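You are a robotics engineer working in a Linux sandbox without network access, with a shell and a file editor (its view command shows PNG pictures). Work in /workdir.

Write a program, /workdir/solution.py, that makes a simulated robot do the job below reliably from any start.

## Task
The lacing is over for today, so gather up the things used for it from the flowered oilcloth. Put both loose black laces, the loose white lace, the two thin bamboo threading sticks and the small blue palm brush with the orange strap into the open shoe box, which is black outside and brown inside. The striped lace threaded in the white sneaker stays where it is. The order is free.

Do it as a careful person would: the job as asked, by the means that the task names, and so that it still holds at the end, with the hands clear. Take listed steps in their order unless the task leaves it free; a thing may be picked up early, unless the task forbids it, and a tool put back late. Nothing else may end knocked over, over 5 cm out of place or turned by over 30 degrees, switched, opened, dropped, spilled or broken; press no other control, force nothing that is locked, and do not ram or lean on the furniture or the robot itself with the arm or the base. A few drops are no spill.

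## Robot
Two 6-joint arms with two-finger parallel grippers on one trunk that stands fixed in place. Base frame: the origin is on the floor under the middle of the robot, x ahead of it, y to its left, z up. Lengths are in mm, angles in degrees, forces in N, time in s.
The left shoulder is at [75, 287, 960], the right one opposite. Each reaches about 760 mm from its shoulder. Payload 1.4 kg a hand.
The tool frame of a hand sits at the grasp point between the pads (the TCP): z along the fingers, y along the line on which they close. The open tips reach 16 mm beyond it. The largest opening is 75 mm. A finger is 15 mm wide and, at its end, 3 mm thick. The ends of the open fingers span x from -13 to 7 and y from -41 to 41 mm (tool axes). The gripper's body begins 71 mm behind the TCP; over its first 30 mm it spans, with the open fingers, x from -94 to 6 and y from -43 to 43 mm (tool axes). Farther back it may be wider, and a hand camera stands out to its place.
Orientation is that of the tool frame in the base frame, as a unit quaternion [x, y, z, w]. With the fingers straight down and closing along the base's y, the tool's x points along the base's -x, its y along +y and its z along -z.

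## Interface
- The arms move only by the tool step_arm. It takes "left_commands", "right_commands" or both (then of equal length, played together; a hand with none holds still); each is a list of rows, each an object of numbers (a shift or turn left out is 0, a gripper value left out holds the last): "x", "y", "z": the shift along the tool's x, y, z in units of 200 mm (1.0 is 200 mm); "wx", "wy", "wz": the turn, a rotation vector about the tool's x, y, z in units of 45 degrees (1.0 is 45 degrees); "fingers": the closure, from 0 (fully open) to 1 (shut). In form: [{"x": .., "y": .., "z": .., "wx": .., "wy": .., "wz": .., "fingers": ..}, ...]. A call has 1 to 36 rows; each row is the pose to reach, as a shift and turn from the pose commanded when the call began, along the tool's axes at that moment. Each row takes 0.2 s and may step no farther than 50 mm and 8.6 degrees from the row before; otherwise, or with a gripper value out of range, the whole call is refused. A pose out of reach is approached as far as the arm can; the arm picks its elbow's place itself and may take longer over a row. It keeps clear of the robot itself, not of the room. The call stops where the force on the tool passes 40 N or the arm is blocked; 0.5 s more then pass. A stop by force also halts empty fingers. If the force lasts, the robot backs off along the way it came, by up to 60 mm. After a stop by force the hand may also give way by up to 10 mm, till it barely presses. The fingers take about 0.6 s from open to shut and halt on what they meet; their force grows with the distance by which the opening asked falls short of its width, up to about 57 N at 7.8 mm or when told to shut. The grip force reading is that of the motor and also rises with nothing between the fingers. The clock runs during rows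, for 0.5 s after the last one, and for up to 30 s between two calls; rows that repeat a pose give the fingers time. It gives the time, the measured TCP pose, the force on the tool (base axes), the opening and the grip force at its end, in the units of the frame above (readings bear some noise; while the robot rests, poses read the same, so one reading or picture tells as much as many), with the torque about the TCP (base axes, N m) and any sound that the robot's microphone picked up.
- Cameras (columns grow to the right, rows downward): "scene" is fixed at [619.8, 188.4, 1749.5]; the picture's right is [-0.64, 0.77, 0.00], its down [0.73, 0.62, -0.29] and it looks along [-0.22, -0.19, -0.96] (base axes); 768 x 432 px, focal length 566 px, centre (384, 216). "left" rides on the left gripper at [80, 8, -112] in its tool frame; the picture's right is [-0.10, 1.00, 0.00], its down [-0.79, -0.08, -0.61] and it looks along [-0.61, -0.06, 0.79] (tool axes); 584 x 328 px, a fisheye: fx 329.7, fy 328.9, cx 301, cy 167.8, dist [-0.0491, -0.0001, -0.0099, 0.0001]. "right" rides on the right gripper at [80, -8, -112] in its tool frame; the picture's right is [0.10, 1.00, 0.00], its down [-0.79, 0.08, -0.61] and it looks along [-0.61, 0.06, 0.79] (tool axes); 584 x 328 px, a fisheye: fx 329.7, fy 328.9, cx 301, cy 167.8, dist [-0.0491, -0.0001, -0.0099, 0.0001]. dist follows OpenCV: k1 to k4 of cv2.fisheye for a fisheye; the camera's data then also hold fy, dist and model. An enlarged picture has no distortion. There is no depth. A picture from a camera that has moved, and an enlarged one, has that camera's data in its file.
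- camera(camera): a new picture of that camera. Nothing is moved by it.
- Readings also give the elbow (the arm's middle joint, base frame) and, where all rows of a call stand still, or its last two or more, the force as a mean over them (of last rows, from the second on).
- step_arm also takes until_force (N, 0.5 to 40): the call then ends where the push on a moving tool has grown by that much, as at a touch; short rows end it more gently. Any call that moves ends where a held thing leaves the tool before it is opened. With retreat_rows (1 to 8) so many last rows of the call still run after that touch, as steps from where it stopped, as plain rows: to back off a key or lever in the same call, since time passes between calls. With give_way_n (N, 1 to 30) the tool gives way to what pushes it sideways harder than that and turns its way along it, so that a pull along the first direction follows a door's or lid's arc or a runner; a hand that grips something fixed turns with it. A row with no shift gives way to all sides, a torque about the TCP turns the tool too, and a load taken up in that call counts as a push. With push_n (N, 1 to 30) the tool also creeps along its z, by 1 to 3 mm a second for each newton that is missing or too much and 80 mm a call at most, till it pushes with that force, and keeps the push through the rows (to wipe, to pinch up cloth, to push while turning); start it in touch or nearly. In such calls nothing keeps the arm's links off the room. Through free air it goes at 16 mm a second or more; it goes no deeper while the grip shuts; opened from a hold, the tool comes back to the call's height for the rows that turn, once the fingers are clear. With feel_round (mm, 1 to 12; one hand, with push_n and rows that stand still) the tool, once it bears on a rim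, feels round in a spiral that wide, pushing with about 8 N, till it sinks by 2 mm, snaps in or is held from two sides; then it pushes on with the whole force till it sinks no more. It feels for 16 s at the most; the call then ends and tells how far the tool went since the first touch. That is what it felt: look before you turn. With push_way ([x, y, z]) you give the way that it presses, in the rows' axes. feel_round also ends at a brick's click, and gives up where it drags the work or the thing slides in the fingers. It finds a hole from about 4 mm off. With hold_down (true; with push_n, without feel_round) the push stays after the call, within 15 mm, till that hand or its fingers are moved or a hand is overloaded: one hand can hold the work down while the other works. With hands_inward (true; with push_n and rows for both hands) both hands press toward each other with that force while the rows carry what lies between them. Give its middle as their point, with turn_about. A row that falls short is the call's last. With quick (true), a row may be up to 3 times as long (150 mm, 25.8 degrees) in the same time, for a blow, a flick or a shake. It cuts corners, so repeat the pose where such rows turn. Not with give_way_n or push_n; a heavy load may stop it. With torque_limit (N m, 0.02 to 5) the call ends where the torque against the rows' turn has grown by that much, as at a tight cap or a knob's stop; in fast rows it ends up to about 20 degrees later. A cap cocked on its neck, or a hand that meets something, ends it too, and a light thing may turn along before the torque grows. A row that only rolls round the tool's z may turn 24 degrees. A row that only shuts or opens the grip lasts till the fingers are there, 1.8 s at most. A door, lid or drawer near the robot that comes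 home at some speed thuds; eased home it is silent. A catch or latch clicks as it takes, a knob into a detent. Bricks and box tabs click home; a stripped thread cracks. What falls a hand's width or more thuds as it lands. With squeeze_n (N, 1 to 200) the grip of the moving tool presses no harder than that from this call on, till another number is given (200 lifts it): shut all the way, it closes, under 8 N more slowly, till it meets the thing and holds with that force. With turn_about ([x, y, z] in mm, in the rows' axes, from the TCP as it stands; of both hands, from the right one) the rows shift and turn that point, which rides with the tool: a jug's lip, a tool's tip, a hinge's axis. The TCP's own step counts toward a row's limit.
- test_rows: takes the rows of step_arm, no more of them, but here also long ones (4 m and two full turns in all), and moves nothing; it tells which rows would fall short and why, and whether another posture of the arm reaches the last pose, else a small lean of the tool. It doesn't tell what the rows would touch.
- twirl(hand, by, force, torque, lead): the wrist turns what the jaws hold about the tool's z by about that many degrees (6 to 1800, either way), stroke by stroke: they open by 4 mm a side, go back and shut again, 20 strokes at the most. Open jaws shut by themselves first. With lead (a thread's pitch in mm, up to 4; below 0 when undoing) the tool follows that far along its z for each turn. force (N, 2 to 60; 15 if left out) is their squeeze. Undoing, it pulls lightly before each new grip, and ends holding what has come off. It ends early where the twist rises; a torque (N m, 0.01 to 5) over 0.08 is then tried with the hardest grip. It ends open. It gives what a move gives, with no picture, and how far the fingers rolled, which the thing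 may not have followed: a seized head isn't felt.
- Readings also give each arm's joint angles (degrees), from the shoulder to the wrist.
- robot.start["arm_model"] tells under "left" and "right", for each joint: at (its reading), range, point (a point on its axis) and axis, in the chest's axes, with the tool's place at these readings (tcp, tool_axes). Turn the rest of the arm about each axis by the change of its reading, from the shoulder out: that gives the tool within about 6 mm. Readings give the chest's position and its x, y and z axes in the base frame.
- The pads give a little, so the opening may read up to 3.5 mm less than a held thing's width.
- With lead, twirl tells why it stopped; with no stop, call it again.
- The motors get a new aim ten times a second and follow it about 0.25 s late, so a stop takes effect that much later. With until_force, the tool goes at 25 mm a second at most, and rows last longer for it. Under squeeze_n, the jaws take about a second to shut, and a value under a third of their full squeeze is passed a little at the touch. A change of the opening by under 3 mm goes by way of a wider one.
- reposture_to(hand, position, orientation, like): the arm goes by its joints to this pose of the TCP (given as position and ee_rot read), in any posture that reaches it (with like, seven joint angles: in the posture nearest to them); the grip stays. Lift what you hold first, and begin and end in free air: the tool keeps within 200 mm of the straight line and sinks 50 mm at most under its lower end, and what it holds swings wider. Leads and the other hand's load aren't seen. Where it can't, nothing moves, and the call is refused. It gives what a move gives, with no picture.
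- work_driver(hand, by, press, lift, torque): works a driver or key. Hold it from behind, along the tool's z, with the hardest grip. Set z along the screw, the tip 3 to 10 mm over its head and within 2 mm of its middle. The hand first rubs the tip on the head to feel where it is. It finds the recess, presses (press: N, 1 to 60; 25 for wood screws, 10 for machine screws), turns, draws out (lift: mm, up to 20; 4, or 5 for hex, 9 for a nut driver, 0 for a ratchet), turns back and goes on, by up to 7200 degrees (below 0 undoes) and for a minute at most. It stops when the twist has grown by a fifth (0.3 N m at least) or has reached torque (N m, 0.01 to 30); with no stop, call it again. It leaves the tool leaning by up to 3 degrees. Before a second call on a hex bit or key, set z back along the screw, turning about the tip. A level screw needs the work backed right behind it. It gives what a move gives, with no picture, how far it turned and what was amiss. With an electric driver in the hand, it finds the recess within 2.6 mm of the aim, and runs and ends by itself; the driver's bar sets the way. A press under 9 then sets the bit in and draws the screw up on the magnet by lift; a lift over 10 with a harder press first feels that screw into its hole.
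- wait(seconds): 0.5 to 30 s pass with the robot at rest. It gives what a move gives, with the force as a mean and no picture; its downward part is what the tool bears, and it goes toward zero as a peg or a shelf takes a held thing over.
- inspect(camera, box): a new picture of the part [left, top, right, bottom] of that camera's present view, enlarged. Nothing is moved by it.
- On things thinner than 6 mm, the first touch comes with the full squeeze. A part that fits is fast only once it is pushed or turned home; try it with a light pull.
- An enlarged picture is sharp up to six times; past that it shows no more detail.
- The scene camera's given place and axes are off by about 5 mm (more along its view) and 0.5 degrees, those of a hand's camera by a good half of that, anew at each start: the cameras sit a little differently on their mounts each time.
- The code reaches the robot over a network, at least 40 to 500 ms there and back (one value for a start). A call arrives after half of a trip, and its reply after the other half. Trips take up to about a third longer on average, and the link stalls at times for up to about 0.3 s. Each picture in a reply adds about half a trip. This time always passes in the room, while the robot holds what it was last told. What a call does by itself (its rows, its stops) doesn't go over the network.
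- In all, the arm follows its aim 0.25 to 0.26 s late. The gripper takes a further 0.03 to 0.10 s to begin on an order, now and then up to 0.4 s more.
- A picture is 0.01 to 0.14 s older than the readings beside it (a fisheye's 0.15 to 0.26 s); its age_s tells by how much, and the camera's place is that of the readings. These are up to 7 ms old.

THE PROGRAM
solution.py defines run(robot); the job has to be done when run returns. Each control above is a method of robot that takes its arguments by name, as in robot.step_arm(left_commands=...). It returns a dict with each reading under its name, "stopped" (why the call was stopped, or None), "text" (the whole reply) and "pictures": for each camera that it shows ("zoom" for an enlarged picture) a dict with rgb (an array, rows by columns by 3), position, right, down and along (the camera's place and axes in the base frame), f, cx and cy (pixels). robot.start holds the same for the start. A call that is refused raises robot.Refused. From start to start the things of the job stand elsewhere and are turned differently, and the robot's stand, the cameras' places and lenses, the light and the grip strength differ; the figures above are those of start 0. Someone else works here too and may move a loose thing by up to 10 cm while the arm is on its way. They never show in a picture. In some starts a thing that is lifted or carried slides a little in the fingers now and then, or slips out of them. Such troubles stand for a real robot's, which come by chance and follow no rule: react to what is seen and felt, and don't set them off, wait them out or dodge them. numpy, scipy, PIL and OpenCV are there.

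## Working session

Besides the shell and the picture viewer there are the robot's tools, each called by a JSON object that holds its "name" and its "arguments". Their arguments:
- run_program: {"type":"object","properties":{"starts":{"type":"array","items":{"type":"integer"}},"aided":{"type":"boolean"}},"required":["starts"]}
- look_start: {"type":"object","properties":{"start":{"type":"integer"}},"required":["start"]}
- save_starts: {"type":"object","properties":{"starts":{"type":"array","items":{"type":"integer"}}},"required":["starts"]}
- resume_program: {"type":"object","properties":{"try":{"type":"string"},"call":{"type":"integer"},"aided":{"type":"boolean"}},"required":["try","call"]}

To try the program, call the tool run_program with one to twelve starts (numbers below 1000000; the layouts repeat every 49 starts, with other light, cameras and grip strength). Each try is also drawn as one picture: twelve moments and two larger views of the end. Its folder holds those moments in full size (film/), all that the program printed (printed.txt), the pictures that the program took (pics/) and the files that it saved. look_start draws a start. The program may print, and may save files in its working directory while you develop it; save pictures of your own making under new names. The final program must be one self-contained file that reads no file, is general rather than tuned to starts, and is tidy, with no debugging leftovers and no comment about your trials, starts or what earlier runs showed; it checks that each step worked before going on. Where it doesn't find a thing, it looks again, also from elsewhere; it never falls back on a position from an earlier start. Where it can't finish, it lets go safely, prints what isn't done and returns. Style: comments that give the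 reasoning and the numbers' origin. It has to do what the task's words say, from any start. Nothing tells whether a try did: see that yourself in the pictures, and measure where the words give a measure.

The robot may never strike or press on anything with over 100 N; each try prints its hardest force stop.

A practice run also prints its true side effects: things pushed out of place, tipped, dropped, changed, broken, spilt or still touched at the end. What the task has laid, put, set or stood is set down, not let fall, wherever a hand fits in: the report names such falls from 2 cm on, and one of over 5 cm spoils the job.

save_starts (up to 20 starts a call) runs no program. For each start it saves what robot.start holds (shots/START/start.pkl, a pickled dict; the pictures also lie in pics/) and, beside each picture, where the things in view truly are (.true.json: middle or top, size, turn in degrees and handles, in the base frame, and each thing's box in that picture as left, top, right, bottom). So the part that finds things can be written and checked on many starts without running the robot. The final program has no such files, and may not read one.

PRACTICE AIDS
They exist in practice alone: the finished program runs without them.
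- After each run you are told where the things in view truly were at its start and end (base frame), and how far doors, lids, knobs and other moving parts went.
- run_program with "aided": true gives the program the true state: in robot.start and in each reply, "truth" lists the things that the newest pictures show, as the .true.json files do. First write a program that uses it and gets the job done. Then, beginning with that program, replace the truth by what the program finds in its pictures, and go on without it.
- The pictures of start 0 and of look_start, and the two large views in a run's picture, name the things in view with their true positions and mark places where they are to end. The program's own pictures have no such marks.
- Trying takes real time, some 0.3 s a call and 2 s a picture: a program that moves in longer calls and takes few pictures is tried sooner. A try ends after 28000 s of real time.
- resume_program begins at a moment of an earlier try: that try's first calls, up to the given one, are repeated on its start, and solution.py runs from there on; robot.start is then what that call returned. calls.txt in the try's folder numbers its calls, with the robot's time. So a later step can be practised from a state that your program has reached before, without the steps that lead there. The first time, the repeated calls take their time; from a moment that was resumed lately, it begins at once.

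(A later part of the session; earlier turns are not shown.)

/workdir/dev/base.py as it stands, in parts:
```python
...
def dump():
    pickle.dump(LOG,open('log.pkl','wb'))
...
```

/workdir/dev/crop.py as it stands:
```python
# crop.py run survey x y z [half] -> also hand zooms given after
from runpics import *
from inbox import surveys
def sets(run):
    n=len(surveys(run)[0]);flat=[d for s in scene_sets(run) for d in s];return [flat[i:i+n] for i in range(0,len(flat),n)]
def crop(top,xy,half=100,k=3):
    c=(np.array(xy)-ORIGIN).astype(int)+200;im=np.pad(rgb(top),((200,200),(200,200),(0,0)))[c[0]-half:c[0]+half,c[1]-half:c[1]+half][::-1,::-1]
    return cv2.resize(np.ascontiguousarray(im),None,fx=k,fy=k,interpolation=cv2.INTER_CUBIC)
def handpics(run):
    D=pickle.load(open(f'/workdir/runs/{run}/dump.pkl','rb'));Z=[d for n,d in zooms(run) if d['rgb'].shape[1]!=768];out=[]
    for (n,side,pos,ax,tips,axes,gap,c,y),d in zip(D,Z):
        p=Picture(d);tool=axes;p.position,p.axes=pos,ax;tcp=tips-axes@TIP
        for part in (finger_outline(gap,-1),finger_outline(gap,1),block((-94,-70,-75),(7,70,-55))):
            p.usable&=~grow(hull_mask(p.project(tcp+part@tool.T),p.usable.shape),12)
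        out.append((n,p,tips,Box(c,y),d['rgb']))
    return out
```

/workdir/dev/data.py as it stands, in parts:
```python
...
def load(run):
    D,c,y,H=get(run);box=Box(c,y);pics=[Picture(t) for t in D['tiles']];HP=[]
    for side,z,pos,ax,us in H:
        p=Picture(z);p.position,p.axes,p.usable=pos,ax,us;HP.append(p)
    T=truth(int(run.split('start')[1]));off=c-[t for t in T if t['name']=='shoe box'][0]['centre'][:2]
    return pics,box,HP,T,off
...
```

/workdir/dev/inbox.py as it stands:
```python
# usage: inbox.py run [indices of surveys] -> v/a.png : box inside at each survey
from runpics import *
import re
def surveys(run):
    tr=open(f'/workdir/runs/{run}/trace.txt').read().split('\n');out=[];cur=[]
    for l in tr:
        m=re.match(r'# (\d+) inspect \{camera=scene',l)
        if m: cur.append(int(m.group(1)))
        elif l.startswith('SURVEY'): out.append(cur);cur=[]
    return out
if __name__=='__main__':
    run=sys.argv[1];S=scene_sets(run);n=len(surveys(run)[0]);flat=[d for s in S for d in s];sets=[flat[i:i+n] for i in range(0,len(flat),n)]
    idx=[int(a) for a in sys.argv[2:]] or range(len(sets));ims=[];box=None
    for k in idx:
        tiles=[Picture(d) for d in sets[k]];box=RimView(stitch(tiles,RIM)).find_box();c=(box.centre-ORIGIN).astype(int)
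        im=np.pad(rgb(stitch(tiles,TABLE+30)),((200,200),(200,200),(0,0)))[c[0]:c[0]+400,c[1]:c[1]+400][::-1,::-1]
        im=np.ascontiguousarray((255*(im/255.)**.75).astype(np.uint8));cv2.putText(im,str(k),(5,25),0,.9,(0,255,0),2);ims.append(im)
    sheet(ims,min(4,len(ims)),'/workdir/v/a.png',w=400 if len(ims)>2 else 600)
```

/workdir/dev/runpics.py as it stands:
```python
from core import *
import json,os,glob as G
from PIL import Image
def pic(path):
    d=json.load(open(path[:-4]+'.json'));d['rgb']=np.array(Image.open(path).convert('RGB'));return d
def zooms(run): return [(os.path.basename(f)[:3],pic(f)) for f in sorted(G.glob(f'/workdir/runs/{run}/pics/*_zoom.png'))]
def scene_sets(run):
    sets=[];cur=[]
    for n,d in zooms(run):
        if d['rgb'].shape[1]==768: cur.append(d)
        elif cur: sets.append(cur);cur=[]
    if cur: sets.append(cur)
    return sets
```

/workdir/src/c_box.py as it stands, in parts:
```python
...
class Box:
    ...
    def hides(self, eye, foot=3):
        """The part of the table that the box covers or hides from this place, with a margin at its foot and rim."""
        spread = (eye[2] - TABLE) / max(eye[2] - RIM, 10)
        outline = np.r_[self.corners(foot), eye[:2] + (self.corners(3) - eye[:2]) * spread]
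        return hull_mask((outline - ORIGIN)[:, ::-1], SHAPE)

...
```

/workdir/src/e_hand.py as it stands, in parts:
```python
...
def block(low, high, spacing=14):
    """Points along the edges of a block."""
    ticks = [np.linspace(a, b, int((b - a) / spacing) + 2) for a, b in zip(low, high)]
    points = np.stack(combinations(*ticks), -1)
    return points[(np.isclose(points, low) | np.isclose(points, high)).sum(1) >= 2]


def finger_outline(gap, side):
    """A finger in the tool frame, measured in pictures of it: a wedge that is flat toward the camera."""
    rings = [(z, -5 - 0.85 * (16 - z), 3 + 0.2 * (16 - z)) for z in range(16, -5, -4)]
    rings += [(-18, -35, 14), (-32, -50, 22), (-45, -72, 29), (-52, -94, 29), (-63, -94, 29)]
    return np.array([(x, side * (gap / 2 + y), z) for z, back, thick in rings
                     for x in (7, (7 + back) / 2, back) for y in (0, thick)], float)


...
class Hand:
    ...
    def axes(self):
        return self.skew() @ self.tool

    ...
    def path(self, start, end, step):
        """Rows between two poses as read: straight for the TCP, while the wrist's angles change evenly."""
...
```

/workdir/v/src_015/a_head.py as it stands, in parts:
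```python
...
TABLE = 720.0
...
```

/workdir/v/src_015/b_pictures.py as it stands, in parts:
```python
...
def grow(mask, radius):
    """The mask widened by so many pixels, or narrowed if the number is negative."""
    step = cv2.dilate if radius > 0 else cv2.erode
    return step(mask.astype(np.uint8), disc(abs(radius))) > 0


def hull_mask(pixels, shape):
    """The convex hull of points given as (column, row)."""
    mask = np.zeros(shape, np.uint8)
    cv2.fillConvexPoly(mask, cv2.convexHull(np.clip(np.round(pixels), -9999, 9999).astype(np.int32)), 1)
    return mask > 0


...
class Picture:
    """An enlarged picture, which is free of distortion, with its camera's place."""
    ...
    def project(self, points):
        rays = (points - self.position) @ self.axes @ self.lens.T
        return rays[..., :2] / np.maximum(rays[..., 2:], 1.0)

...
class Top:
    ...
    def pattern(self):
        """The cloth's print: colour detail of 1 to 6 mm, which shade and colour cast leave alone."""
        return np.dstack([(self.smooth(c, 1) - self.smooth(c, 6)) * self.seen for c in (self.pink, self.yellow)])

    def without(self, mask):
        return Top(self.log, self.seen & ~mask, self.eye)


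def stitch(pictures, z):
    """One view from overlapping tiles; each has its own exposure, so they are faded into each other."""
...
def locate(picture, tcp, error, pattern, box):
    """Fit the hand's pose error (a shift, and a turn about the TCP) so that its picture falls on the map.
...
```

```bash
cd /workdir/runs/019_start22; n=$(grep -n 'FETCH bamboo stick \[332.7' trace.txt | head -1 | cut -d: -f1); sed -n "$n,$((n+62))p" trace.txt | grep -v 'inspect\|rim' | cut -c1-170; ls film | head -30
```

```text
FETCH bamboo stick [332.7 150.4] {hand=right tips=[308.8 151.1 720. ] gap=18 cost=55.5 yaw=178.37 pitch=-30 lean=7.5 floor=724.54}
# 259 t=595.6 l 34 d [-231.8  274.5 -207.9] -> (210.1 419.5 1018.3) F (2 -0.6 0.3) gap 75 0 
# 260 t=603.7 r 36 d [265.3 361.6  45.4] -> (286 -12.6 951.9) F (1.3 0.2 0.9) gap 17.9 0.1 
# 261 t=608.5 r 20 d [-111.9 -100.2   -2.9] -> (312.6 132.5 927.7) F (-0.1 -6.9 -0.5) gap 17.9 0 
# 262 t=610.4 r 5 d [-16.3  -3.2  25. ] -> (313.1 136.1 900.6) F (-0.4 -1.4 1.2) gap 17.9 0.1 
  located [-4.5  0.7 -2.  -3.3 -1.3  0.3] tips [318.4 134.6 886.1]
# 264 t=613.2 r 3 d [-20.1 -18.4  13.8] -> (306.8 150.4 876.1) F (-1.5 -5.9 -1.3) gap 17.9 0.1 
# 265 t=614.3 r 1 d [-2.  -1.9 -1.3] -> (304.6 152.8 875.5) F (-1.4 -7.4 -0.7) gap 17.9 0 
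# 266 camera {camera=scene}
  box 0.59 (0.88 [-1.6 -2.4])
# 267 t=616.8 r 4 d [-21.6  -3.4  40.2] -> (303.7 154.3 833.8) F (0.5 -0.1 1.6) gap 17.9 0 
  located [-3.7 -0.6 -1.9 -3.4 -1.3  0.3] tips [308.9 151.8 818.7]
# 269 t=619.8 r 4 d [-20.7  -2.8  38.8] -> (303.9 155.4 790.6) F (-1 -1.8 1.7) gap 17.9 0.1 
  located [-4.7 -0.4 -2.3 -3.4 -1.5  0.4] tips [308.  153.1 775. ]
# 271 t=622.6 r 3 d [-13.5  -0.6  27.4] -> (303.6 154.9 759.4) F (0.2 -0.1 1.6) gap 17.9 0.1 
# 272 t=623.9 r 1 d [0.9 1.4 0.6] -> (302 153.1 756.2) F (-0.9 -6.6 3.1) gap 17.9 0.1 
# 273 t=625.0 r 1 d [ 2.3 -0.5  1.2] -> (304.4 151.4 755.6) F (-1.6 -5.4 2.6) gap 17.9 0 
# 274 t=626.1 r 1 d [ 0.2 -2.1 -0.1] -> (304.5 153.1 754.4) F (-1.2 -6.6 2.1) gap 17.9 0 
# 275 t=627.2 r 1 d [-1.1 -0.4  2.2] -> (304.8 154.6 752.5) F (0.3 3.6 0.8) gap 17.9 0 
# 276 t=628.3 r 1 d [-1.2  0.4  2.2] -> (305.2 154.8 752.1) F (-1.4 -2.8 1.5) gap 17.9 0 
# 277 t=629.4 r 1 d [-1.2 -0.2  2.2] -> (305.2 154.7 752.1) F (-1.1 -1.3 2.3) gap 17.9 0.1 
# 278 t=630.5 r 1 d [-1.2 -0.2  2.2] -> (305.2 154.7 752) F (-1.1 -1.9 2) gap 17.9 0 
# 279 t=631.5 r 1 d [-1.2 -0.2  2.2] -> (305.2 154.6 752) F (-1.5 -1.5 1.5) gap 17.9 0 
# 280 t=632.6 r 1 d [-1.2 -0.2  2.2] -> (305.1 154.5 752.1) F (0 -1 0.7) gap 17.9 0 
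# 281 t=633.7 r 1 d [-1.2 -0.2  2.2] -> (305.1 154.5 752.1) F (-0.2 -1.3 0.7) gap 17.9 0 
# 282 t=634.7 r 1 d [-1.2 -0.2  2.2] -> (305.2 154.4 752) F (-1.6 -0.6 1.1) gap 17.9 0.1 
# 283 t=635.8 r 1 d [-1.2 -0.2  2.2] -> (305.2 154.4 751.9) F (-1 -1.1 1.9) gap 17.9 0.1 
# 284 t=636.9 r 1 d [-1.2 -0.2  2.2] -> (305.2 154.3 751.9) F (-1.3 -1.4 2.2) gap 17.9 0.1 
  down True [309.3 151.9 736.3] [308.8 151.1 720. ] 731.81
# 285 t=638.9 r 5 d [0. 0. 0.] -> (304.9 154.1 750.3) F (-0.5 -2.2 0.9) gap 0 0 {squeeze_n=20}
# 286 t=640.4 r 2 d [0. 0. 0.] -> (305.1 154 750.2) F (-1.2 -1.9 1.8) gap 17.9 0.1 {squeeze_n=200}
SETBACK the fingers missed the bamboo stick
# 287 t=644.6 r 17 d [  89.1   12.7 -169.3] -> (304.3 155 930.2) F (1.1 6.5 0.4) gap 17.9 0 
# 288 t=652.6 r 36 d [-41.7 473.9 -77.6] -> (216.2 -312.2 1018.9) F (3.5 0.8 2.3) gap 17.9 0.1 
# 289 t=656.9 r 17 d [  19.1 -117.7   -8.5] -> (192.9 -427.8 1036.8) F (-1.8 2.3 -2.2) gap 17.9 0.1 
SURVEY box [443.9  25.7] -0.12
  things ((bamboo stick [333.  150.4] 326 True 106 84.08))
FETCH bamboo stick [333.  150.4] {hand=right tips=[309.  151.1 720. ] gap=18 cost=80.5 yaw=178.36 pitch=-30 lean=7.5 floor=724.54}
# 296 t=673.1 r 36 d [278.2 388.7  59. ] -> (279.4 37.7 960.1) F (-1.6 -6.3 -2.1) gap 17.9 0 
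# 297 t=677.5 r 17 d [-71.8 -95.4   3.6] -> (302.6 152.8 940.6) F (-1 -4.9 -1.3) gap 17.9 0 
# 298 t=679.3 r 5 d [-14.2  -2.2  26.3] -> (302.6 154 912.1) F (0.1 1 0.8) gap 17.9 0.1 
  located [-4.  -0.1 -2.6 -3.4 -1.3  0.3] tips [307.3 152.  896.2]
# 300 t=682.1 r 3 d [-15.4  -1.8  31.8] -> (303 152.3 879.3) F (1.5 1.2 2.7) gap 17.9 0 
SETBACK something is in the right hand's way
# 301 t=684.4 r 7 d [ 28.6   6.3 -58.7] -> (302 152.2 928.9) F (0.7 0.8 -1.7) gap 17.9 0 
# 302 t=692.5 r 36 d [-40.8 472.7 -77.8] -> (216.8 -312.9 1018.8) F (0.4 1.1 -0.1) gap 17.9 0.1 
# 303 t=696.8 r 17 d [  19.1 -117.4   -8.6] -> (190.6 -426.6 1036.7) F (-0.9 1.7 -2.8) gap 17.9 0 
00_0s.png
01_44s.png
02_79s.png
03_115s.png
04_174s.png
05_238s.png
06_357s.png
07_489s.png
08_653s.png
09_772s.png
10_915s.png
11_1076s.png
```

View /workdir/runs/019_start22/film.png

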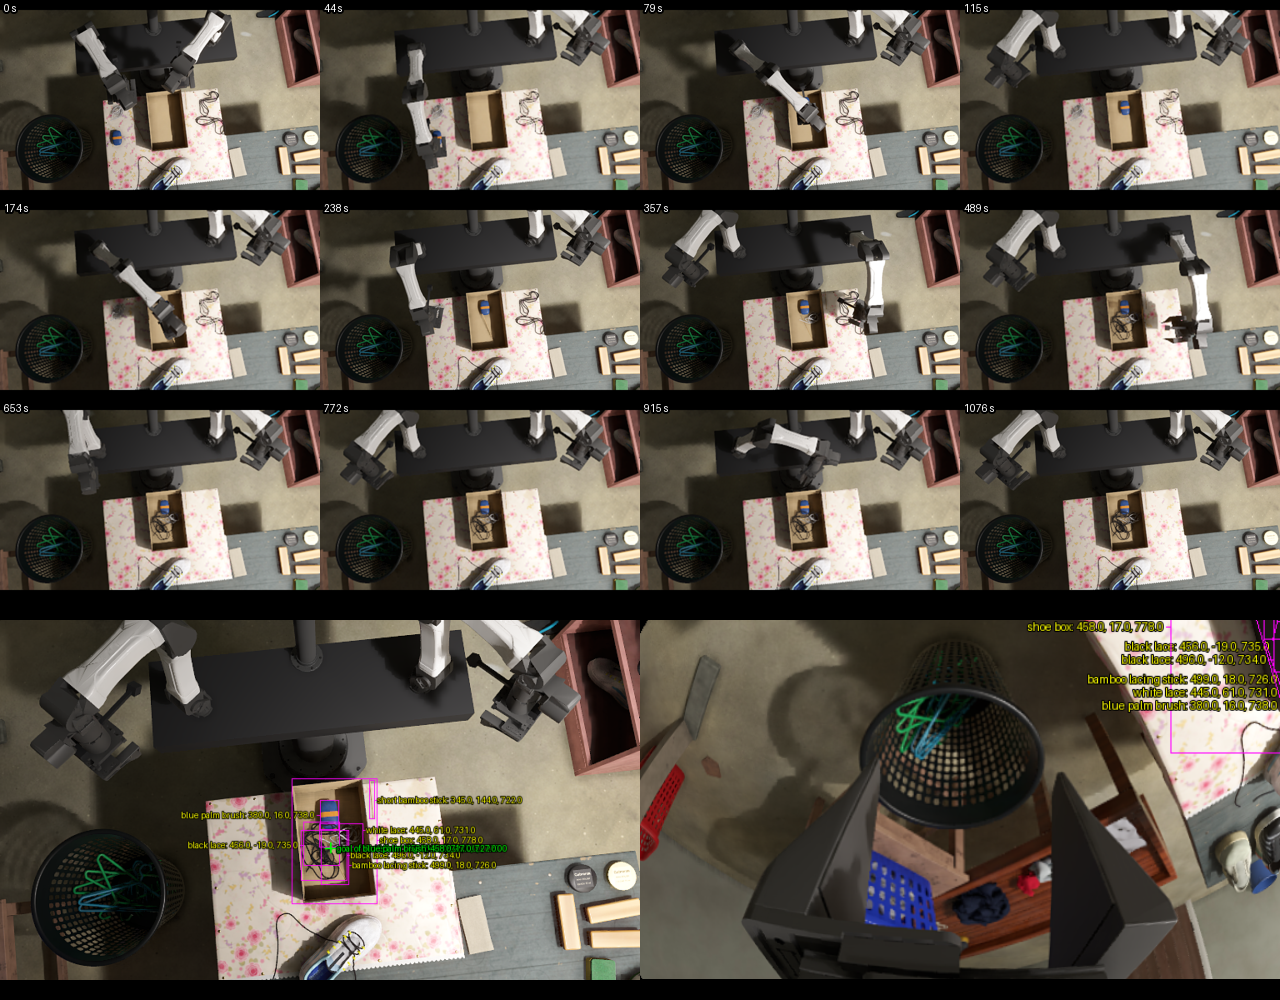

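```bash
cd /workdir/runs; show(){ echo "=== $1"; grep -v 'inspect\|  rim' $1/trace.txt | grep -B$2 'SETBACK' | cut -c1-175 | head -$3; }; show 019_start12 6 26; grep 'FETCH' 019_start12/trace.txt | cut -c1-170;  show 019_start20 9 12; grep 'FETCH\|rake' 019_start20/trace.txt | cut -c1-170 | tail -5
```

```text
=== 019_start12
  box 0.61 (0.89 [-1.7 -2.2])
# 125 t=242.2 l 4 d [29.8  3.9 35.2] -> (312.2 194.5 829.8) F (-1.3 -0.6 1.1) gap 18.4 0.1 
! 125  (left hand out of reach, approached as far as the arm can: row 4 (row 4: the arm would meet the robot's body; short by 5.0 mm and 0.0 degrees))
  located [-3.1 -9.5  3.5 -0.4  0.2 -1.2] tips [317.8 181.3 820.3]
# 127 t=245.0 l 4 d [29.7  3.2 35. ] -> (312.2 194.6 829.7) F (-0.9 -1 1.7) gap 18.4 0.1 
! 127  (left hand out of reach, approached as far as the arm can: row 1 (row 1: the arm would meet the robot's body; short by 7.0 mm and 0.0 degrees))
SETBACK the left arm stopped: short of its goal
--
# 289 camera {camera=scene}
  box 0.6 (0.89 [-1.9 -2.2])
# 290 t=608.3 l 4 d [25.6  1.4 37.6] -> (302.5 199 825.4) F (0.4 0.2 2.1) gap 18 0 
  located [-1.6 -9.   2.7 -0.3 -0.1 -0.9] tips [308.6 186.7 814.5]
# 292 t=611.2 l 4 d [24.8  1.3 32.1] -> (301.6 199.4 821) F (-2.5 1.3 2.6) gap 18 0.1 
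! 292  (left hand out of reach, approached as far as the arm can: row 2 (row 2: the arm would meet the robot's body; short by 17.0 mm and 0.0 degrees))
SETBACK the left arm stopped: short of its goal
--
# 294 t=619.4 l 22 d [  86.4  187.3 -192. ] -> (191 437.4 1010) F (-0.8 -1.7 -2) gap 18 0.1 
SURVEY box [390.1  36. ] 176.17
  things ((bamboo stick [317.9 182.9] 337 True 110 92.88))
FETCH bamboo stick [317.9 182.9] {hand=left tips=[295.2 190.8 720. ] gap=18 cost=40 yaw=340.77 pitch=40 lean=0 floor=723.86}
# 301 t=632.9 l 24 d [ 116.9 -233.9   81.5] -> (257.4 275 941.8) F (1.4 1.6 1.7) gap 18 0 
! 301  (left hand out of reach, approached as far as the arm can: row 14 (row 14: the arm would meet the robot's body; short by 3.0 mm and 1.0 degrees))
SETBACK the left arm stopped: short of its goal
FETCH blue palm brush [ 505.7 -143.2] {hand=right tips=[ 505.7 -143.2  720. ] gap=75 cost=0 yaw=312.92 pitch=0 lean=0 floor=720}
FETCH bamboo stick [ 332.4 -124.7] {hand=right tips=[ 332.4 -124.7  720. ] gap=18 cost=0 yaw=352.69 pitch=0 lean=0 floor=720}
FETCH bamboo stick [317.9 182.9] {hand=left tips=[317.9 182.9 720. ] gap=18 cost=35.5 yaw=340.79 pitch=40 lean=-2.5 floor=724.38}
FETCH white lace [ 315.7 -211.4] {hand=right tips=[ 317.1 -213.9  720. ] gap=75 cost=19.35 yaw=345 pitch=0 lean=0 floor=720}
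FETCH black lace [307.7 314.7] {hand=left tips=[314.6 310.7 720. ] gap=75 cost=41.24 yaw=330 pitch=0 lean=0 floor=720}
FETCH black lace [441.9 297.8] {hand=left tips=[444.5 310.2 720. ] gap=75 cost=61.51 yaw=60 pitch=0 lean=0 floor=720}
FETCH bamboo stick [317.9 182.9] {hand=left tips=[306.5 186.9 720. ] gap=18 cost=38 yaw=340.79 pitch=35 lean=-2.5 floor=723.96}
FETCH bamboo stick [317.9 182.9] {hand=left tips=[295.2 190.8 720. ] gap=18 cost=40 yaw=340.77 pitch=40 lean=0 floor=723.86}
FETCH bamboo stick [317.9 182.9] {hand=left tips=[329.2 179.  720. ] gap=18 cost=49 yaw=340.77 pitch=40 lean=-5 floor=724.89}
=== 019_start20
# 17 t=39.5 r 4 d [ 0.  -1.2 46.6] -> (418.1 -206.7 825.3) F (1.6 -1.5 1.5) gap 17.9 0.1 
  located [-11.2  -6.9   5.9   2.3  -1.1   2.1] tips [ 406.2 -212.6  815.2]
# 19 t=42.5 r 4 d [ 2.6 -1.8 44.8] -> (414 -208.7 779.7) F (-1 -1 1.5) gap 17.9 0.1 
  located [ -4.8 -12.2  -1.7   7.9   4.4   2.1] tips [ 406.6 -218.7  762.3]
# 21 t=45.5 r 4 d [ 5.1  5.9 21.6] -> (417.8 -202.3 759.8) F (4.1 -0.1 4.1) gap 17.9 0 
# 22 t=46.4 r 1 d [ 9.4 -0.9 -0.5] -> (414.5 -201.5 759) F (1.7 -0.4 1.8) gap 17.9 0 
# 23 t=47.3 r 1 d [ 6.1 -1.5 -0.1] -> (412.7 -201.2 759.1) F (-2.3 -2.7 3.5) gap 17.9 0 
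# 24 t=48.2 r 1 d [ 4.3 -1.7  0.1] -> (408.6 -202 760.9) F (0.1 -2.1 3.9) gap 17.9 0 
# 25 t=49.1 r 1 d [ 0.2 -0.   6.7] -> (409 -202.1 760.3) F (-4.5 -1.8 8.2) gap 17.9 0.1 
SETBACK something is in the right hand's way
FETCH white lace [ 363.4 -302.5] {hand=right tips=[ 365.4 -303.   720. ] gap=75 cost=19.31 yaw=345 pitch=0 lean=0 floor=720}
FETCH blue palm brush [ 456.9 -340.8] {hand=right tips=[ 456.9 -340.9  720. ] gap=75 cost=0 yaw=328.22 pitch=0 lean=0 floor=720}
FETCH black lace [352.7 228. ] {hand=left tips=[358.4 222.3 720. ] gap=61 cost=40.93 yaw=315 pitch=0 lean=0 floor=720}
FETCH black lace [489.  217.4] {hand=left tips=[490.  221.3 720. ] gap=75 cost=61.88 yaw=75 pitch=0 lean=0 floor=720}
FETCH bamboo stick [ 403.2 -214.4] {hand=right tips=[ 391.2 -214.3  720. ] gap=18 cost=6 yaw=359.75 pitch=0 lean=0 floor=720}
```

```bash
cd /workdir/runs; show(){ echo "=== $1"; grep -v 'inspect\|  rim' $1/trace.txt | grep -B$2 "$4" | cut -c1-150 | head -$3; }; show 019_start10 24 26 'did not reach'; grep 'FETCH' 019_start10/trace.txt | cut -c1-170 | head -3;  show 019_start32 22 24 'missed';  show 019_start32 7 18 'SETBACK held'; grep 'FETCH\|placing' 019_start32/trace.txt | cut -c1-170 | tail -8
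```

```text
=== 019_start10
  located [-3.3 -6.6 -8.2  1.2  2.1 -2.8] tips [ 456.8 -153.8  815.6]
# 16 t=36.5 r 4 d [ 5.8 -7.7 42.6] -> (457.8 -149.9 797.1) F (-1.1 -1 3) gap 17.9 0.1 
  located [  4.6 -14.6 -15.7   8.    9.9  -1.7] tips [ 459.6 -159.8  766.3]
# 18 t=39.4 r 5 d [ 9.9  3.2 24. ] -> (442.4 -145.6 762.1) F (-0.3 -0.5 -0.4) gap 17.9 0.1 
# 19 t=40.5 r 2 d [ -8.1   3.4 -10.1] -> (448.3 -142.8 772.5) F (7.1 3.6 -3.2) gap 17.9 0 
# 20 t=41.3 r 1 d [ 0.2 -0.1  2.5] -> (449.6 -142.9 772.6) F (3.1 1.1 0) gap 17.9 0.1 
# 21 t=42.1 r 1 d [ 0.5 -0.1  2.4] -> (451.6 -141.6 772.8) F (3.4 1 0.4) gap 17.9 0.1 
# 22 t=42.9 r 1 d [ 0.5 -0.1  2.4] -> (452 -141.3 772.5) F (0.6 0.4 -0.8) gap 17.9 0 
# 23 t=43.8 r 1 d [ 0.5 -0.1  2.4] -> (453.4 -140.9 772.3) F (0.9 0.4 1.3) gap 17.7 0 
# 24 t=44.6 r 1 d [ 0.5 -0.1  2.4] -> (454.2 -140.7 771.9) F (-0.1 -0.3 2.4) gap 17.9 0 
# 25 t=45.5 r 1 d [ 0.5 -0.1  2.4] -> (454.2 -140.2 768.8) F (1.5 0 1.2) gap 17.9 0.1 
# 26 t=46.5 r 2 d [ 3.3 -1.6  1.8] -> (451.2 -141.5 765.2) F (1.5 0.1 1.3) gap 17.9 0.2 
# 27 t=47.4 r 1 d [ 1.8 -0.9  2.1] -> (450.3 -141.7 763.1) F (3.1 0.6 0.2) gap 17.9 0 
# 28 t=48.2 r 1 d [ 1.4 -0.8  2.2] -> (448.4 -143.5 759.8) F (0.7 0.6 1.6) gap 17.9 0.1 
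# 29 t=49.0 r 1 d [0.5 0.2 2.5] -> (449 -142.7 759.4) F (-2.7 -1 2.6) gap 17.9 0.1 
# 30 t=49.8 r 1 d [ 0.5 -0.1  2.4] -> (448.9 -142.9 756.8) F (-0.6 -0.9 1.1) gap 17.9 0.1 
# 31 t=50.6 r 1 d [ 0.7 -0.2  2.4] -> (449.1 -142.3 754.2) F (-0.3 -0.2 0.8) gap 17.9 0.1 
# 32 t=51.6 r 1 d [ 0.8 -0.5  2.4] -> (449.2 -142.4 751.8) F (0.3 -0.3 0.8) gap 17.9 0.1 
# 33 t=52.4 r 1 d [ 0.9 -0.4  2.4] -> (448.1 -142.4 749.4) F (0.3 -1 1.7) gap 17.9 0.1 
# 34 t=53.3 r 1 d [ 0.3 -0.4  2.5] -> (447.3 -143.2 746.2) F (-1.4 0.3 2) gap 17.9 0 
# 35 t=54.2 r 1 d [-0.1  0.   2.6] -> (448.3 -143.1 744.3) F (-1.8 0.7 1.5) gap 17.9 0.1 
# 36 t=55.0 r 1 d [ 0.4 -0.   2.5] -> (447.1 -143.9 741) F (-3.3 -1.2 1.2) gap 17.9 0.1 
# 37 t=55.8 r 1 d [-0.2  0.4  2.6] -> (447.1 -143.7 738.9) F (-3.8 -1.1 3.3) gap 17.9 0.2 
  down False [ 451.3 -155.4  707.4] [ 452.6 -154.6  720. ] 705.21
SETBACK the fingers did not reach the cloth beside the bamboo stick
FETCH bamboo stick [ 452.6 -154.6] {hand=right tips=[ 452.6 -154.6  720. ] gap=18 cost=30 yaw=355.26 pitch=0 lean=10 floor=722.08}
FETCH bamboo stick [449.  149.8] {hand=left tips=[426.6 158.2 720. ] gap=18 cost=12 yaw=339.58 pitch=0 lean=0 floor=720}
FETCH white lace [ 413.2 -256.5] {hand=right tips=[ 414.6 -259.   720. ] gap=75 cost=21.88 yaw=345 pitch=0 lean=0 floor=720}
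=== 019_start32
  box 0.51 (0.82 [-2.9 -1.9])
# 78 t=128.0 r 4 d [ 8.4 -7.4 44.7] -> (556.7 -168 820) F (13.9 2.8 -1.4) gap 17.9 0 
# 79 t=128.8 r 1 d [-3.   2.3 -8.2] -> (557.8 -167.7 826.6) F (0.7 0.5 -1.3) gap 17.9 0.1 
  located [ 1.7  4.  -1.2 -2.1  1.7 -0.5] tips [ 561.6 -162.9  809.6]
# 81 t=131.0 r 3 d [ 5.7 -6.9 36.5] -> (563.3 -169 803) F (-0.6 -0.7 2.4) gap 17.9 0.1 
# 82 t=132.0 r 2 d [ 6.4 -4.  12.4] -> (559.7 -170.3 790.1) F (0.3 1.6 1.2) gap 17.9 0.1 
  located [ 1.8  3.6  0.1 -2.1  1.6 -0.5] tips [ 563.8 -165.8  774.3]
# 84 t=134.2 r 3 d [ 6.7 -3.6 31.3] -> (559.3 -170.7 757.3) F (-11.9 -2.7 2.1) gap 17.9 0.1 
# 85 t=135.0 r 1 d [0.7 0.2 2.5] -> (557.8 -170.6 753.2) F (-7.6 -2.5 1.2) gap 17.9 0 
# 86 t=135.8 r 1 d [-0.1  0.4  2.6] -> (557.7 -170.4 751.7) F (-7 -0.7 1.1) gap 17.9 0 
# 87 t=136.7 r 1 d [-0.2  0.3  2.6] -> (559.4 -169.4 748.7) F (-12.9 -3.1 1.8) gap 17.9 0.1 
# 88 t=137.4 r 1 d [ 0.5 -0.4  2.4] -> (559.7 -169.6 748.5) F (-4.1 -0.9 1.2) gap 17.9 0.2 
# 89 t=138.3 r 1 d [ 0.4 -0.3  2.4] -> (559.6 -169.3 744.7) F (1.3 0.6 -0.4) gap 17.9 0 
# 90 t=139.1 r 1 d [ 0.5 -0.5  2.4] -> (561.2 -169.7 744.9) F (-1.9 -0.6 1.9) gap 17.9 0 
# 91 t=139.9 r 1 d [ 0.4 -0.3  2.4] -> (561.6 -169.5 743.1) F (-1.4 -0.5 2.4) gap 17.9 0.1 
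# 92 t=140.7 r 1 d [ 1.6 -0.7  2.2] -> (560.9 -169.6 739.8) F (3.3 0.8 3.7) gap 17.9 0 
# 93 t=141.4 r 1 d [ 1.2 -0.5  2.3] -> (561 -169.9 739.6) F (3.2 0.7 2.4) gap 17.9 0 
# 94 t=142.2 r 1 d [ 0.4 -0.3  2.4] -> (560.9 -169.6 739.5) F (1 0.5 3.8) gap 17.9 0.1 
# 95 t=143.0 r 1 d [ 0.4 -0.3  2.4] -> (560.8 -169.3 739) F (0.9 0.4 5) gap 17.9 0.1 
  down True [ 564.7 -164.9  723.2] [ 563.1 -165.2  720. ] 721.16
# 96 t=144.9 r 5 d [0. 0. 0.] -> (559.4 -172.6 738.3) F (3 0.1 4.8) gap 0 28 {squeeze_n=20}
# 97 t=146.0 r 2 d [0. 0. 0.] -> (562.2 -167.2 739.5) F (-4.2 0 4.2) gap 17.9 0 {squeeze_n=200}
SETBACK the fingers missed the bamboo stick
=== 019_start32
# 236 t=369.7 l 26 d [ -20.    19.  -314.1] -> (418.4 267.7 1038.4) F (-3.1 1.1 -2.2) gap 4.6 20.9 
# 237 t=376.3 l 30 d [-256.4 -116.9 -150.8] -> (475 4.6 1210.1) F (0.5 1.4 0.2) gap 4.2 20.4 
  top [ 488.4    1.1 1197.7]
# 238 t=384.1 l 36 d [272.  127.2 124.7] -> (426.3 -13.5 892.8) F (-8.5 7.3 -3.7) gap 4.2 20.1 
# 239 t=385.1 l 2 d [ 0.1 -0.   0.6] -> (426 -13.2 892.1) F (1.4 -1.1 1.4) gap 4.2 20.7 
  located [ 9.3 22.5 -6.4  3.3  4.5  3.1] tips [434.3   9.2 869.7]
# 241 t=387.3 l 2 d [19.9 -7.9  8.6] -> (419.6 -30.9 880.7) F (-0.9 0.3 -1.5) gap 4.2 20.2 
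SETBACK held the left arm stopped: short of its goal
--
  top [ 490.3    1.3 1197.3]
# 304 t=514.8 l 36 d [241.2 176.5 130.8] -> (418.2 -19.6 895.5) F (-11.1 9.4 -3.3) gap 5.3 18.6 
# 305 t=515.8 l 2 d [ 0.1 -0.   0.6] -> (418.3 -19.9 895.8) F (-2.8 2.7 -1.1) gap 5.3 18.8 
  located [10.2 24.  -9.1  2.8  4.7  3.1] tips [427.2   3.9 870.7]
# 307 t=517.8 l 3 d [ 20.6 -12.7   9.6] -> (407.7 -40.1 883.3) F (-7.2 6.9 -2.5) gap 5.3 18.6 
# 308 t=518.6 l 1 d [5.8 4.6 0.2] -> (400 -36.9 875.3) F (4.6 -3.8 -0.3) gap 5.3 18.6 
# 309 t=519.4 l 1 d [ -0.2  -0.1 -10.7] -> (407.1 -42.5 886.9) F (8.2 -6.4 -0.7) gap 5.3 19.1 
SETBACK held something is in the left hand's way
  placing {hand=left tips=[412.9   2.1 723.5] gap=55 cost=41.64 yaw=360.43 pitch=-5 lean=0 floor=724.05}
  placing {hand=left tips=[410.9  -5.7 723.5] gap=55 cost=43.78 yaw=375.43 pitch=-5 lean=0 floor=724.05}
FETCH black lace [546.5 261.6] {hand=left tips=[551.5 272.7 720. ] gap=75 cost=61.66 yaw=75 pitch=0 lean=0 floor=720}
  placing {hand=left tips=[409.  -13.4 723.5] gap=55 cost=64.68 yaw=375.45 pitch=-5 lean=0 floor=724.07}
  placing {hand=left tips=[409.  -13.4 723.5] gap=55 cost=64.68 yaw=375.45 pitch=-5 lean=0 floor=724.07}
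FETCH bamboo stick [ 606.7 -162.6] None
FETCH bamboo stick [ 580.1 -195.2] {hand=right tips=[ 580.1 -195.2  720. ] gap=18 cost=14 yaw=336.33 pitch=20 lean=0 floor=722.05}
  placing {hand=right tips=[530.6  37.6 729.6] gap=24 cost=80.49 yaw=345.45 pitch=20 lean=18 floor=736.17}
```

```bash
cd /workdir/runs; head -c 1500 019_start32/calls.txt; ls 019_start32; grep -h -A3 'test_rows' 0*/trace.txt 0*/printed.txt 2>/dev/null | head -20; grep -l test_rows ../dev/*.py
```

```text
1 6.4 s step_arm
2 12.8 s step_arm
3 12.9 s inspect
4 13.0 s inspect
5 13.1 s inspect
6 13.2 s inspect
7 13.3 s inspect
8 13.4 s inspect
9 31.8 s step_arm
10 33.4 s step_arm
11 33.5 s inspect
12 35.5 s step_arm
13 36.5 s step_arm
14 36.6 s camera
15 38.3 s step_arm
16 39.3 s step_arm
17 39.4 s inspect
18 42.2 s step_arm
19 43.0 s step_arm
20 43.8 s step_arm
21 43.8 s inspect
22 46.4 s step_arm
23 47.2 s step_arm
24 48.0 s step_arm
25 48.7 s step_arm
26 49.5 s step_arm
27 50.3 s step_arm
28 51.1 s step_arm
29 51.8 s step_arm
30 52.6 s step_arm
31 53.4 s step_arm
32 54.2 s step_arm
33 56.0 s step_arm
34 60.0 s step_arm
35 64.4 s step_arm
36 65.5 s step_arm
37 65.6 s inspect
38 67.7 s step_arm
39 67.8 s camera
40 71.0 s step_arm
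41 71.8 s step_arm
42 72.7 s step_arm
43 73.5 s step_arm
44 74.2 s step_arm
45 75.0 s step_arm
46 75.8 s step_arm
47 76.6 s step_arm
48 77.4 s step_arm
49 78.1 s step_arm
50 78.9 s step_arm
51 79.7 s step_arm
52 80.5 s step_arm
53 81.3 s step_arm
54 82.1 s step_arm
55 82.9 s step_arm
56 83.7 s step_arm
57 84.4 s step_arm
58 85.2 s step_arm
59 86.4 s step_arm
60 88.4 s step_arm
61 90.8 s step_arm
62 95.1 s step_arm
63 96.5 s step_arm
64 104.3 s step_arm
65 106.5 s step_arm
66 106.6 s inspect
67 106.7 s inspect
68 106.8 s inspect
69 106.9 s inspect
70 107.0 s inspect
71 107.1 s inspect
72 121.8 s step_arm
73 123.4 s step_arm
74 123.5 s inspect
75 125.4 s step_arm
76 126.2 s step_arm
77 126.3 s camera
78 128.0 s step_arm
79 128.8 s step_arm
80 128.8 s inspecalls.txt
dump.pkl
film
film.png
pics
printed.txt
solution.py
trace.txt
```

```bash
cd /workdir/dev; cat > t16.py <<'E'
import glob,re,numpy as np
np.set_printoptions(precision=1,suppress=True,linewidth=200)
J=[]
for f in sorted(glob.glob('/workdir/runs/01[4589]_*/trace.txt')):
    prev=None;n=0
    for l in open(f):
        if l.startswith(('FETCH','  placing','  view','SETBACK')): prev=None
        if l.startswith('#'): n=int(l.split()[1])
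        m=re.match(r'  located \[(.*?)\] tips \[(.*?)\]',l)
        if m:
            e=np.array(m[1].split(),float);t=np.array(m[2].split(),float)
            if prev is not None: J.append((f.split('/')[-2],n,t[2],e-prev))
            prev=e
D=np.array([j[3] for j in J]);z=np.array([j[2] for j in J])
for name,s in (('hi',z>795),('lo',z<=795)):
    t=np.linalg.norm(D[s,:3],axis=1);r=np.linalg.norm(D[s,3:],axis=1)
    print(name,s.sum(),np.percentile(t,[50,75,90,95,99,100]),np.percentile(r,[50,75,90,95,99,100]))
for j in J:
    if np.linalg.norm(j[3][3:])>2.2: print(*j)
E
python3 t16.py
```

```text
hi 279 [1.1 1.6 2.2 2.7 3.8 3.9] [0.2 0.4 0.5 0.6 1.1 1.4]
lo 272 [ 0.9  1.3  1.8  2.2  5.8 13.5] [ 0.2  0.3  0.6  0.9  3.  10.4]
015_start1 23 762.0 [ -2.5  -1.6 -10.    3.3  -2.5  -0.4]
019_start10 17 766.3 [ 7.9 -8.  -7.5  6.8  7.8  1.1]
019_start18 135 767.6 [ 1.8 -0.5 -3.   1.7  1.8  0.2]
019_start20 20 762.3 [ 6.4 -5.3 -7.6  5.6  5.5  0. ]
```

```bash
cd /workdir/dev; cat > t17.py <<'E'
from crop import *
ims=[]
for run,nn in (('019_start10',17),('019_start20',20),('019_start32',240)):
    H=handpics(run)
    for n,p,tips,box,raw in H:
        if n==nn:
            top=p.top().without(box.hides(p.position))
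            a=cv2.resize(raw,(500,int(500*raw.shape[0]/raw.shape[1])));a=np.pad(a,((0,300-a.shape[0]),(0,0),(0,0)))
            top.log=top.log*top.seen[...,None]+3*~top.seen[...,None]
            b=crop(top,tips[:2],half=250,k=1)
            ims.append(np.concatenate([a,b],0))
cv2.imwrite('/workdir/v/a.png',np.concatenate(ims,1)[...,::-1])
E
python3 t17.py; grep 'located' ../runs/019_start32/trace.txt | cut -c1-80 | sed -n '14,32p'
```

```text
  located [ 4.8  3.5  3.2 -1.7  1.8 -0.5] tips [ 428.9 -248.2  770.1]
  located [ 8.4 -2.4 -0.2 -2.8  0.4 -0.4] tips [406.    8.2 872.2]
  located [10.9 -9.5  0.4 -2.9  0.3 -0.4] tips [344.9 -71.1 958.3]
  located [ 3.8  7.  -3.5  0.7  5.8  3.2] tips [418.8 257.2 877.6]
  located [ 3.6  4.7 -3.   0.5  5.7  2.9] tips [423.4 270.1 814.5]
  located [ 3.9  4.6 -2.3  0.5  5.8  2.8] tips [424.3 270.7 770.9]
  located [ 9.3 22.5 -6.4  3.3  4.5  3.1] tips [434.3   9.2 869.7]
  located [ 9.3 21.8 -6.8  3.8  4.7  3.2] tips [414.6  -7.  875.9]
  located [10.2 -9.5  0.1 -3.   0.1 -0.4] tips [342.6 -63.4 958.3]
  located [ 2.   3.7 -6.3 -0.4  6.1  3.2] tips [542.2 255.3 866.4]
  located [ 2.4  0.7 -5.1 -0.8  5.8  2.9] tips [554.6 270.3 813.8]
  located [ 2.3  0.9 -4.  -1.   5.9  2.9] tips [552.4 273.5 771.5]
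  located [10.2 24.  -9.1  2.8  4.7  3.1] tips [427.2   3.9 870.7]
  located [ 9.8 22.7 -8.7  3.7  4.5  3.1] tips [421.8 -23.2 874. ]
  located [  9.8 -10.   -0.3  -2.9  -0.1  -0.4] tips [347.4 -47.8 957.5]
  located [ 2.   3.7 -2.8 -1.8  2.1 -0.6] tips [ 602.3 -135.7  877.1]
  located [ 1.7  3.1 -2.8 -1.7  2.  -0.7] tips [ 611.3 -150.9  809. ]
  located [ 2.4  2.5 -3.  -2.1  1.9 -0.9] tips [ 610.5 -151.   767.6]
  located [ 2.7  3.  -1.3 -1.8  1.6 -0.8] tips [ 579.5 -196.8  867.5]Traceback (most recent call last):
  File "/workdir/dev/t17.py", line 8, in <module>
    a=cv2.resize(raw,(500,int(500*raw.shape[0]/raw.shape[1])));a=np.pad(a,((0,300-a.shape[0]),(0,0),(0,0)))
                                                                 ~~~~~~^^^^^^^^^^^^^^^^^^^^^^^^^^^^^^^^^^^^
    pad_width = _as_pairs(pad_width, array.ndim, as_index=True)
    raise ValueError("index can't contain negative values")
ValueError: index can't contain negative values
```

View /workdir/v/a.png

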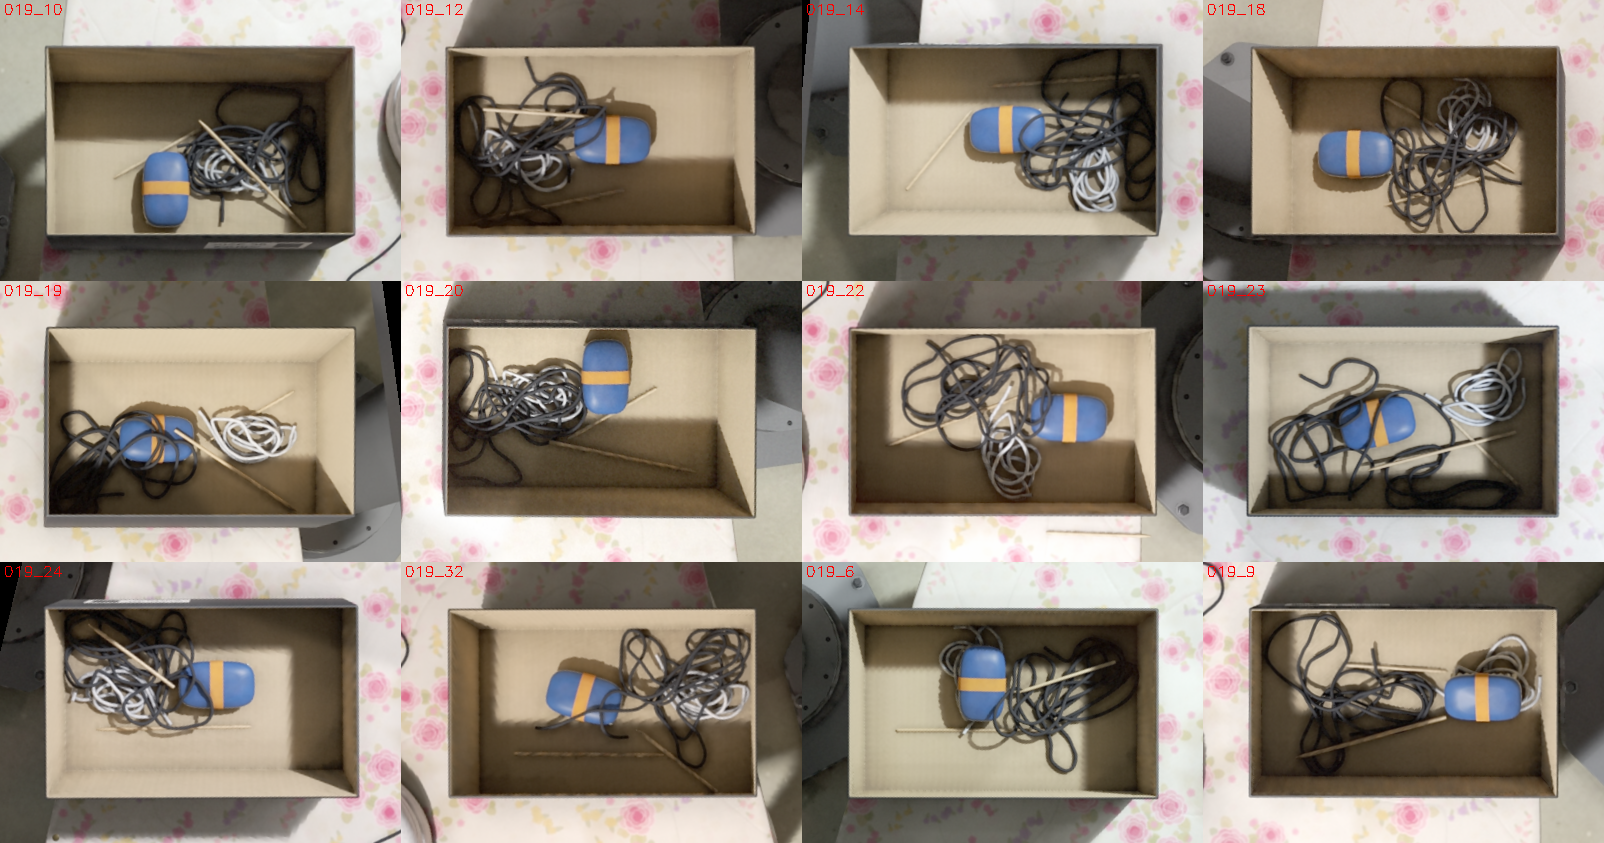

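```bash
cd /workdir/dev; sed -i 's/a=cv2.resize(raw.*$/a=cv2.resize(raw,(500,int(500*raw.shape[0]\/raw.shape[1])))/; s/,(.019_start32.,240))/)/' t17.py; python3 t17.py
```

```text
(no output)
```

View /workdir/v/a.png

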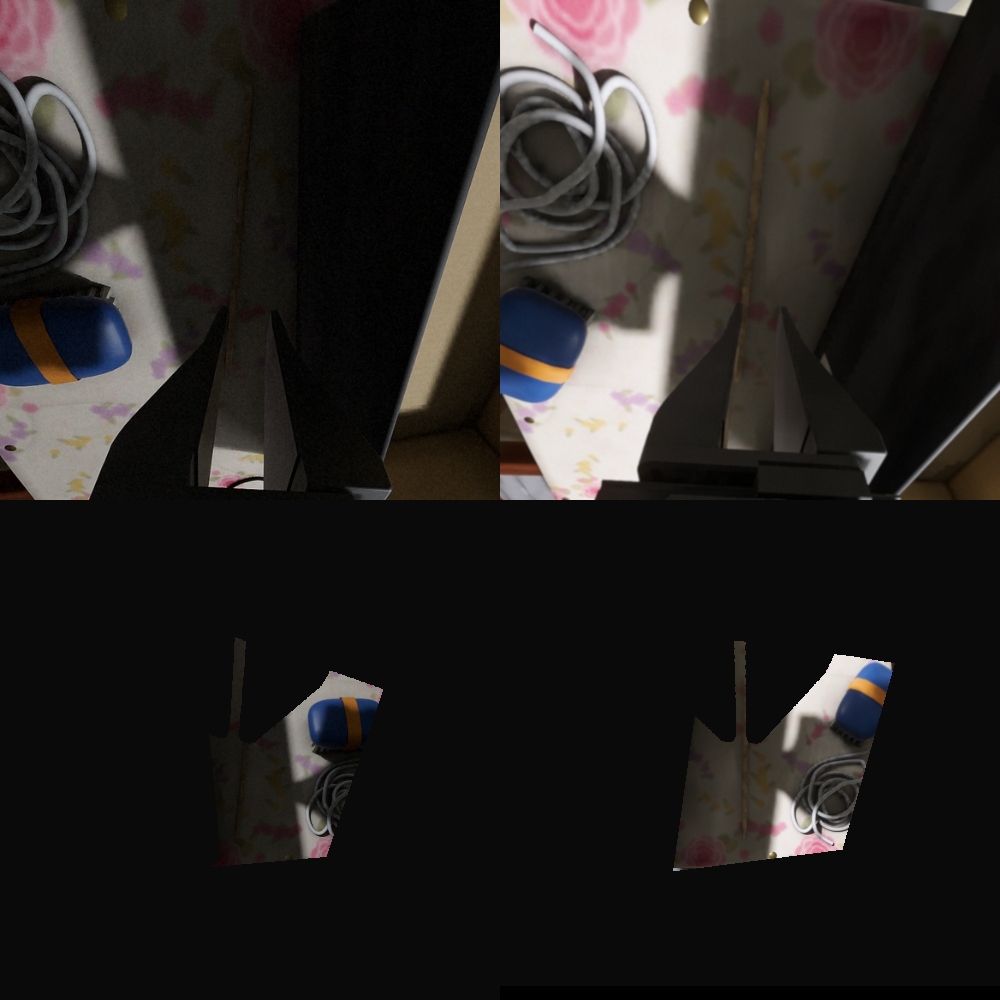

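```bash
cd /workdir/dev; cat > locset.py <<'E'
# re-run locate on stored looks; prints the changes between consecutive looks of one approach
from crop import *
import re,core,multiprocessing as mp
cv2.setNumThreads(1)
def looks(run):
    Z=zooms(run);k=0;tcp={};tool=None;out=[];tiles=[];group=0;box=None
    D={d[0]:d for d in pickle.load(open(f'/workdir/runs/{run}/dump.pkl','rb'))}
    for l in open(f'/workdir/runs/{run}/trace.txt'):
        if l.startswith(('FETCH','  placing','  view','SETBACK')): group+=1
        m=re.match(r'# \d+ t=\S+ (\w) .*-> \((.*?)\)',l)
        if m: tcp[m[1]]=np.array(m[2].split(),float)
        m=re.match(r'# (\d+) inspect \{camera=(\w+)',l)
        if m:
            d=Z[k][1];k+=1
            if m[2]=='scene':
                if not tiles or done: tiles=[];done=False
                tiles.append(d)
            else:
                done=True;e=D[int(m[1])];out.append((group,int(m[1]),m[2],d,tcp[m[2][0]],tiles,Box(e[7],e[8]),e[6],e[4][2]))
    return out
def picture(d,tcp,gap,side):
    p=Picture(d);s=1 if side=='left' else -1
    cam=np.array([[-0.10*s,1,0],[-0.79,-0.08*s,-0.61],[-0.61,-0.06*s,0.79]]).T
    return p
def one(run):
    res=[];cache={};err={'left':np.zeros(6),'right':np.zeros(6)};last=None
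    D={d[0]:d for d in pickle.load(open(f'/workdir/runs/{run}/dump.pkl','rb'))}
    for group,n,side,d,tcp,tiles,box,gap,z in looks(run):
        if id(tiles) not in cache:
            T=[Picture(t) for t in tiles];cache={id(tiles):stitch(T,TABLE).without(box.hides(T[0].position)).pattern()}
        p=Picture(d);e=D[n];tool=p.axes@e[3].T@e[5]
        for part in (finger_outline(gap,-1),finger_outline(gap,1),block((-94,-70,-75),(7,70,-55))):
            p.usable&=~grow(hull_mask(p.project(tcp+part@tool.T),p.usable.shape),12)
        again=last is not None and last[0]==group
        new=locate(p,tcp,err[side],cache[id(tiles)],box,*([again] if AGAIN else []))
        res.append((run,n,z,again,None if new is None else new-err[side],new))
        if new is not None: err[side]=new;last=(group,)
    return res
import inspect as I
AGAIN=len(I.signature(locate).parameters)>5
if __name__=='__main__':
    runs=[os.path.basename(r) for p in sys.argv[1:] for r in sorted(G.glob(f'/workdir/runs/{p}'))]
    R=sum(mp.Pool(2).map(one,runs),[])
    print('looks',len(R),'none first',sum(r[4] is None and not r[3] for r in R),'none again',sum(r[4] is None and r[3] for r in R))
    A=[r for r in R if r[3] and r[4] is not None];D=np.array([r[4] for r in A])
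    print(np.percentile(np.linalg.norm(D[:,:3],axis=1),[50,75,90,95,99,100]),np.percentile(np.linalg.norm(D[:,3:],axis=1),[50,75,90,95,99,100]))
    for r in A:
        if np.linalg.norm(r[4][3:])>1.2 or np.linalg.norm(r[4][:3])>4: print(r[0],r[1],round(r[2]),r[4])
    pickle.dump(R,open('/workdir/v/loc.pkl','wb'))
E
time python3 locset.py '019_start1?' '019_start20'
```

```text
looks 172 none first 9 none again 0
[ 1.   1.4  2.   3.1 11.8 13.5] [ 0.2  0.4  0.6  0.8  8.4 10.4]
019_start10 17 766 [ 7.9 -8.  -7.5  6.8  7.8  1.1]
019_start18 135 768 [ 1.8 -0.4 -2.9  1.7  1.8  0.2]
019_start20 20 762 [ 6.5 -5.3 -7.7  5.5  5.5 -0. ]
real	1m3.753s
user	2m1.967s
sys	0m0.888s
```

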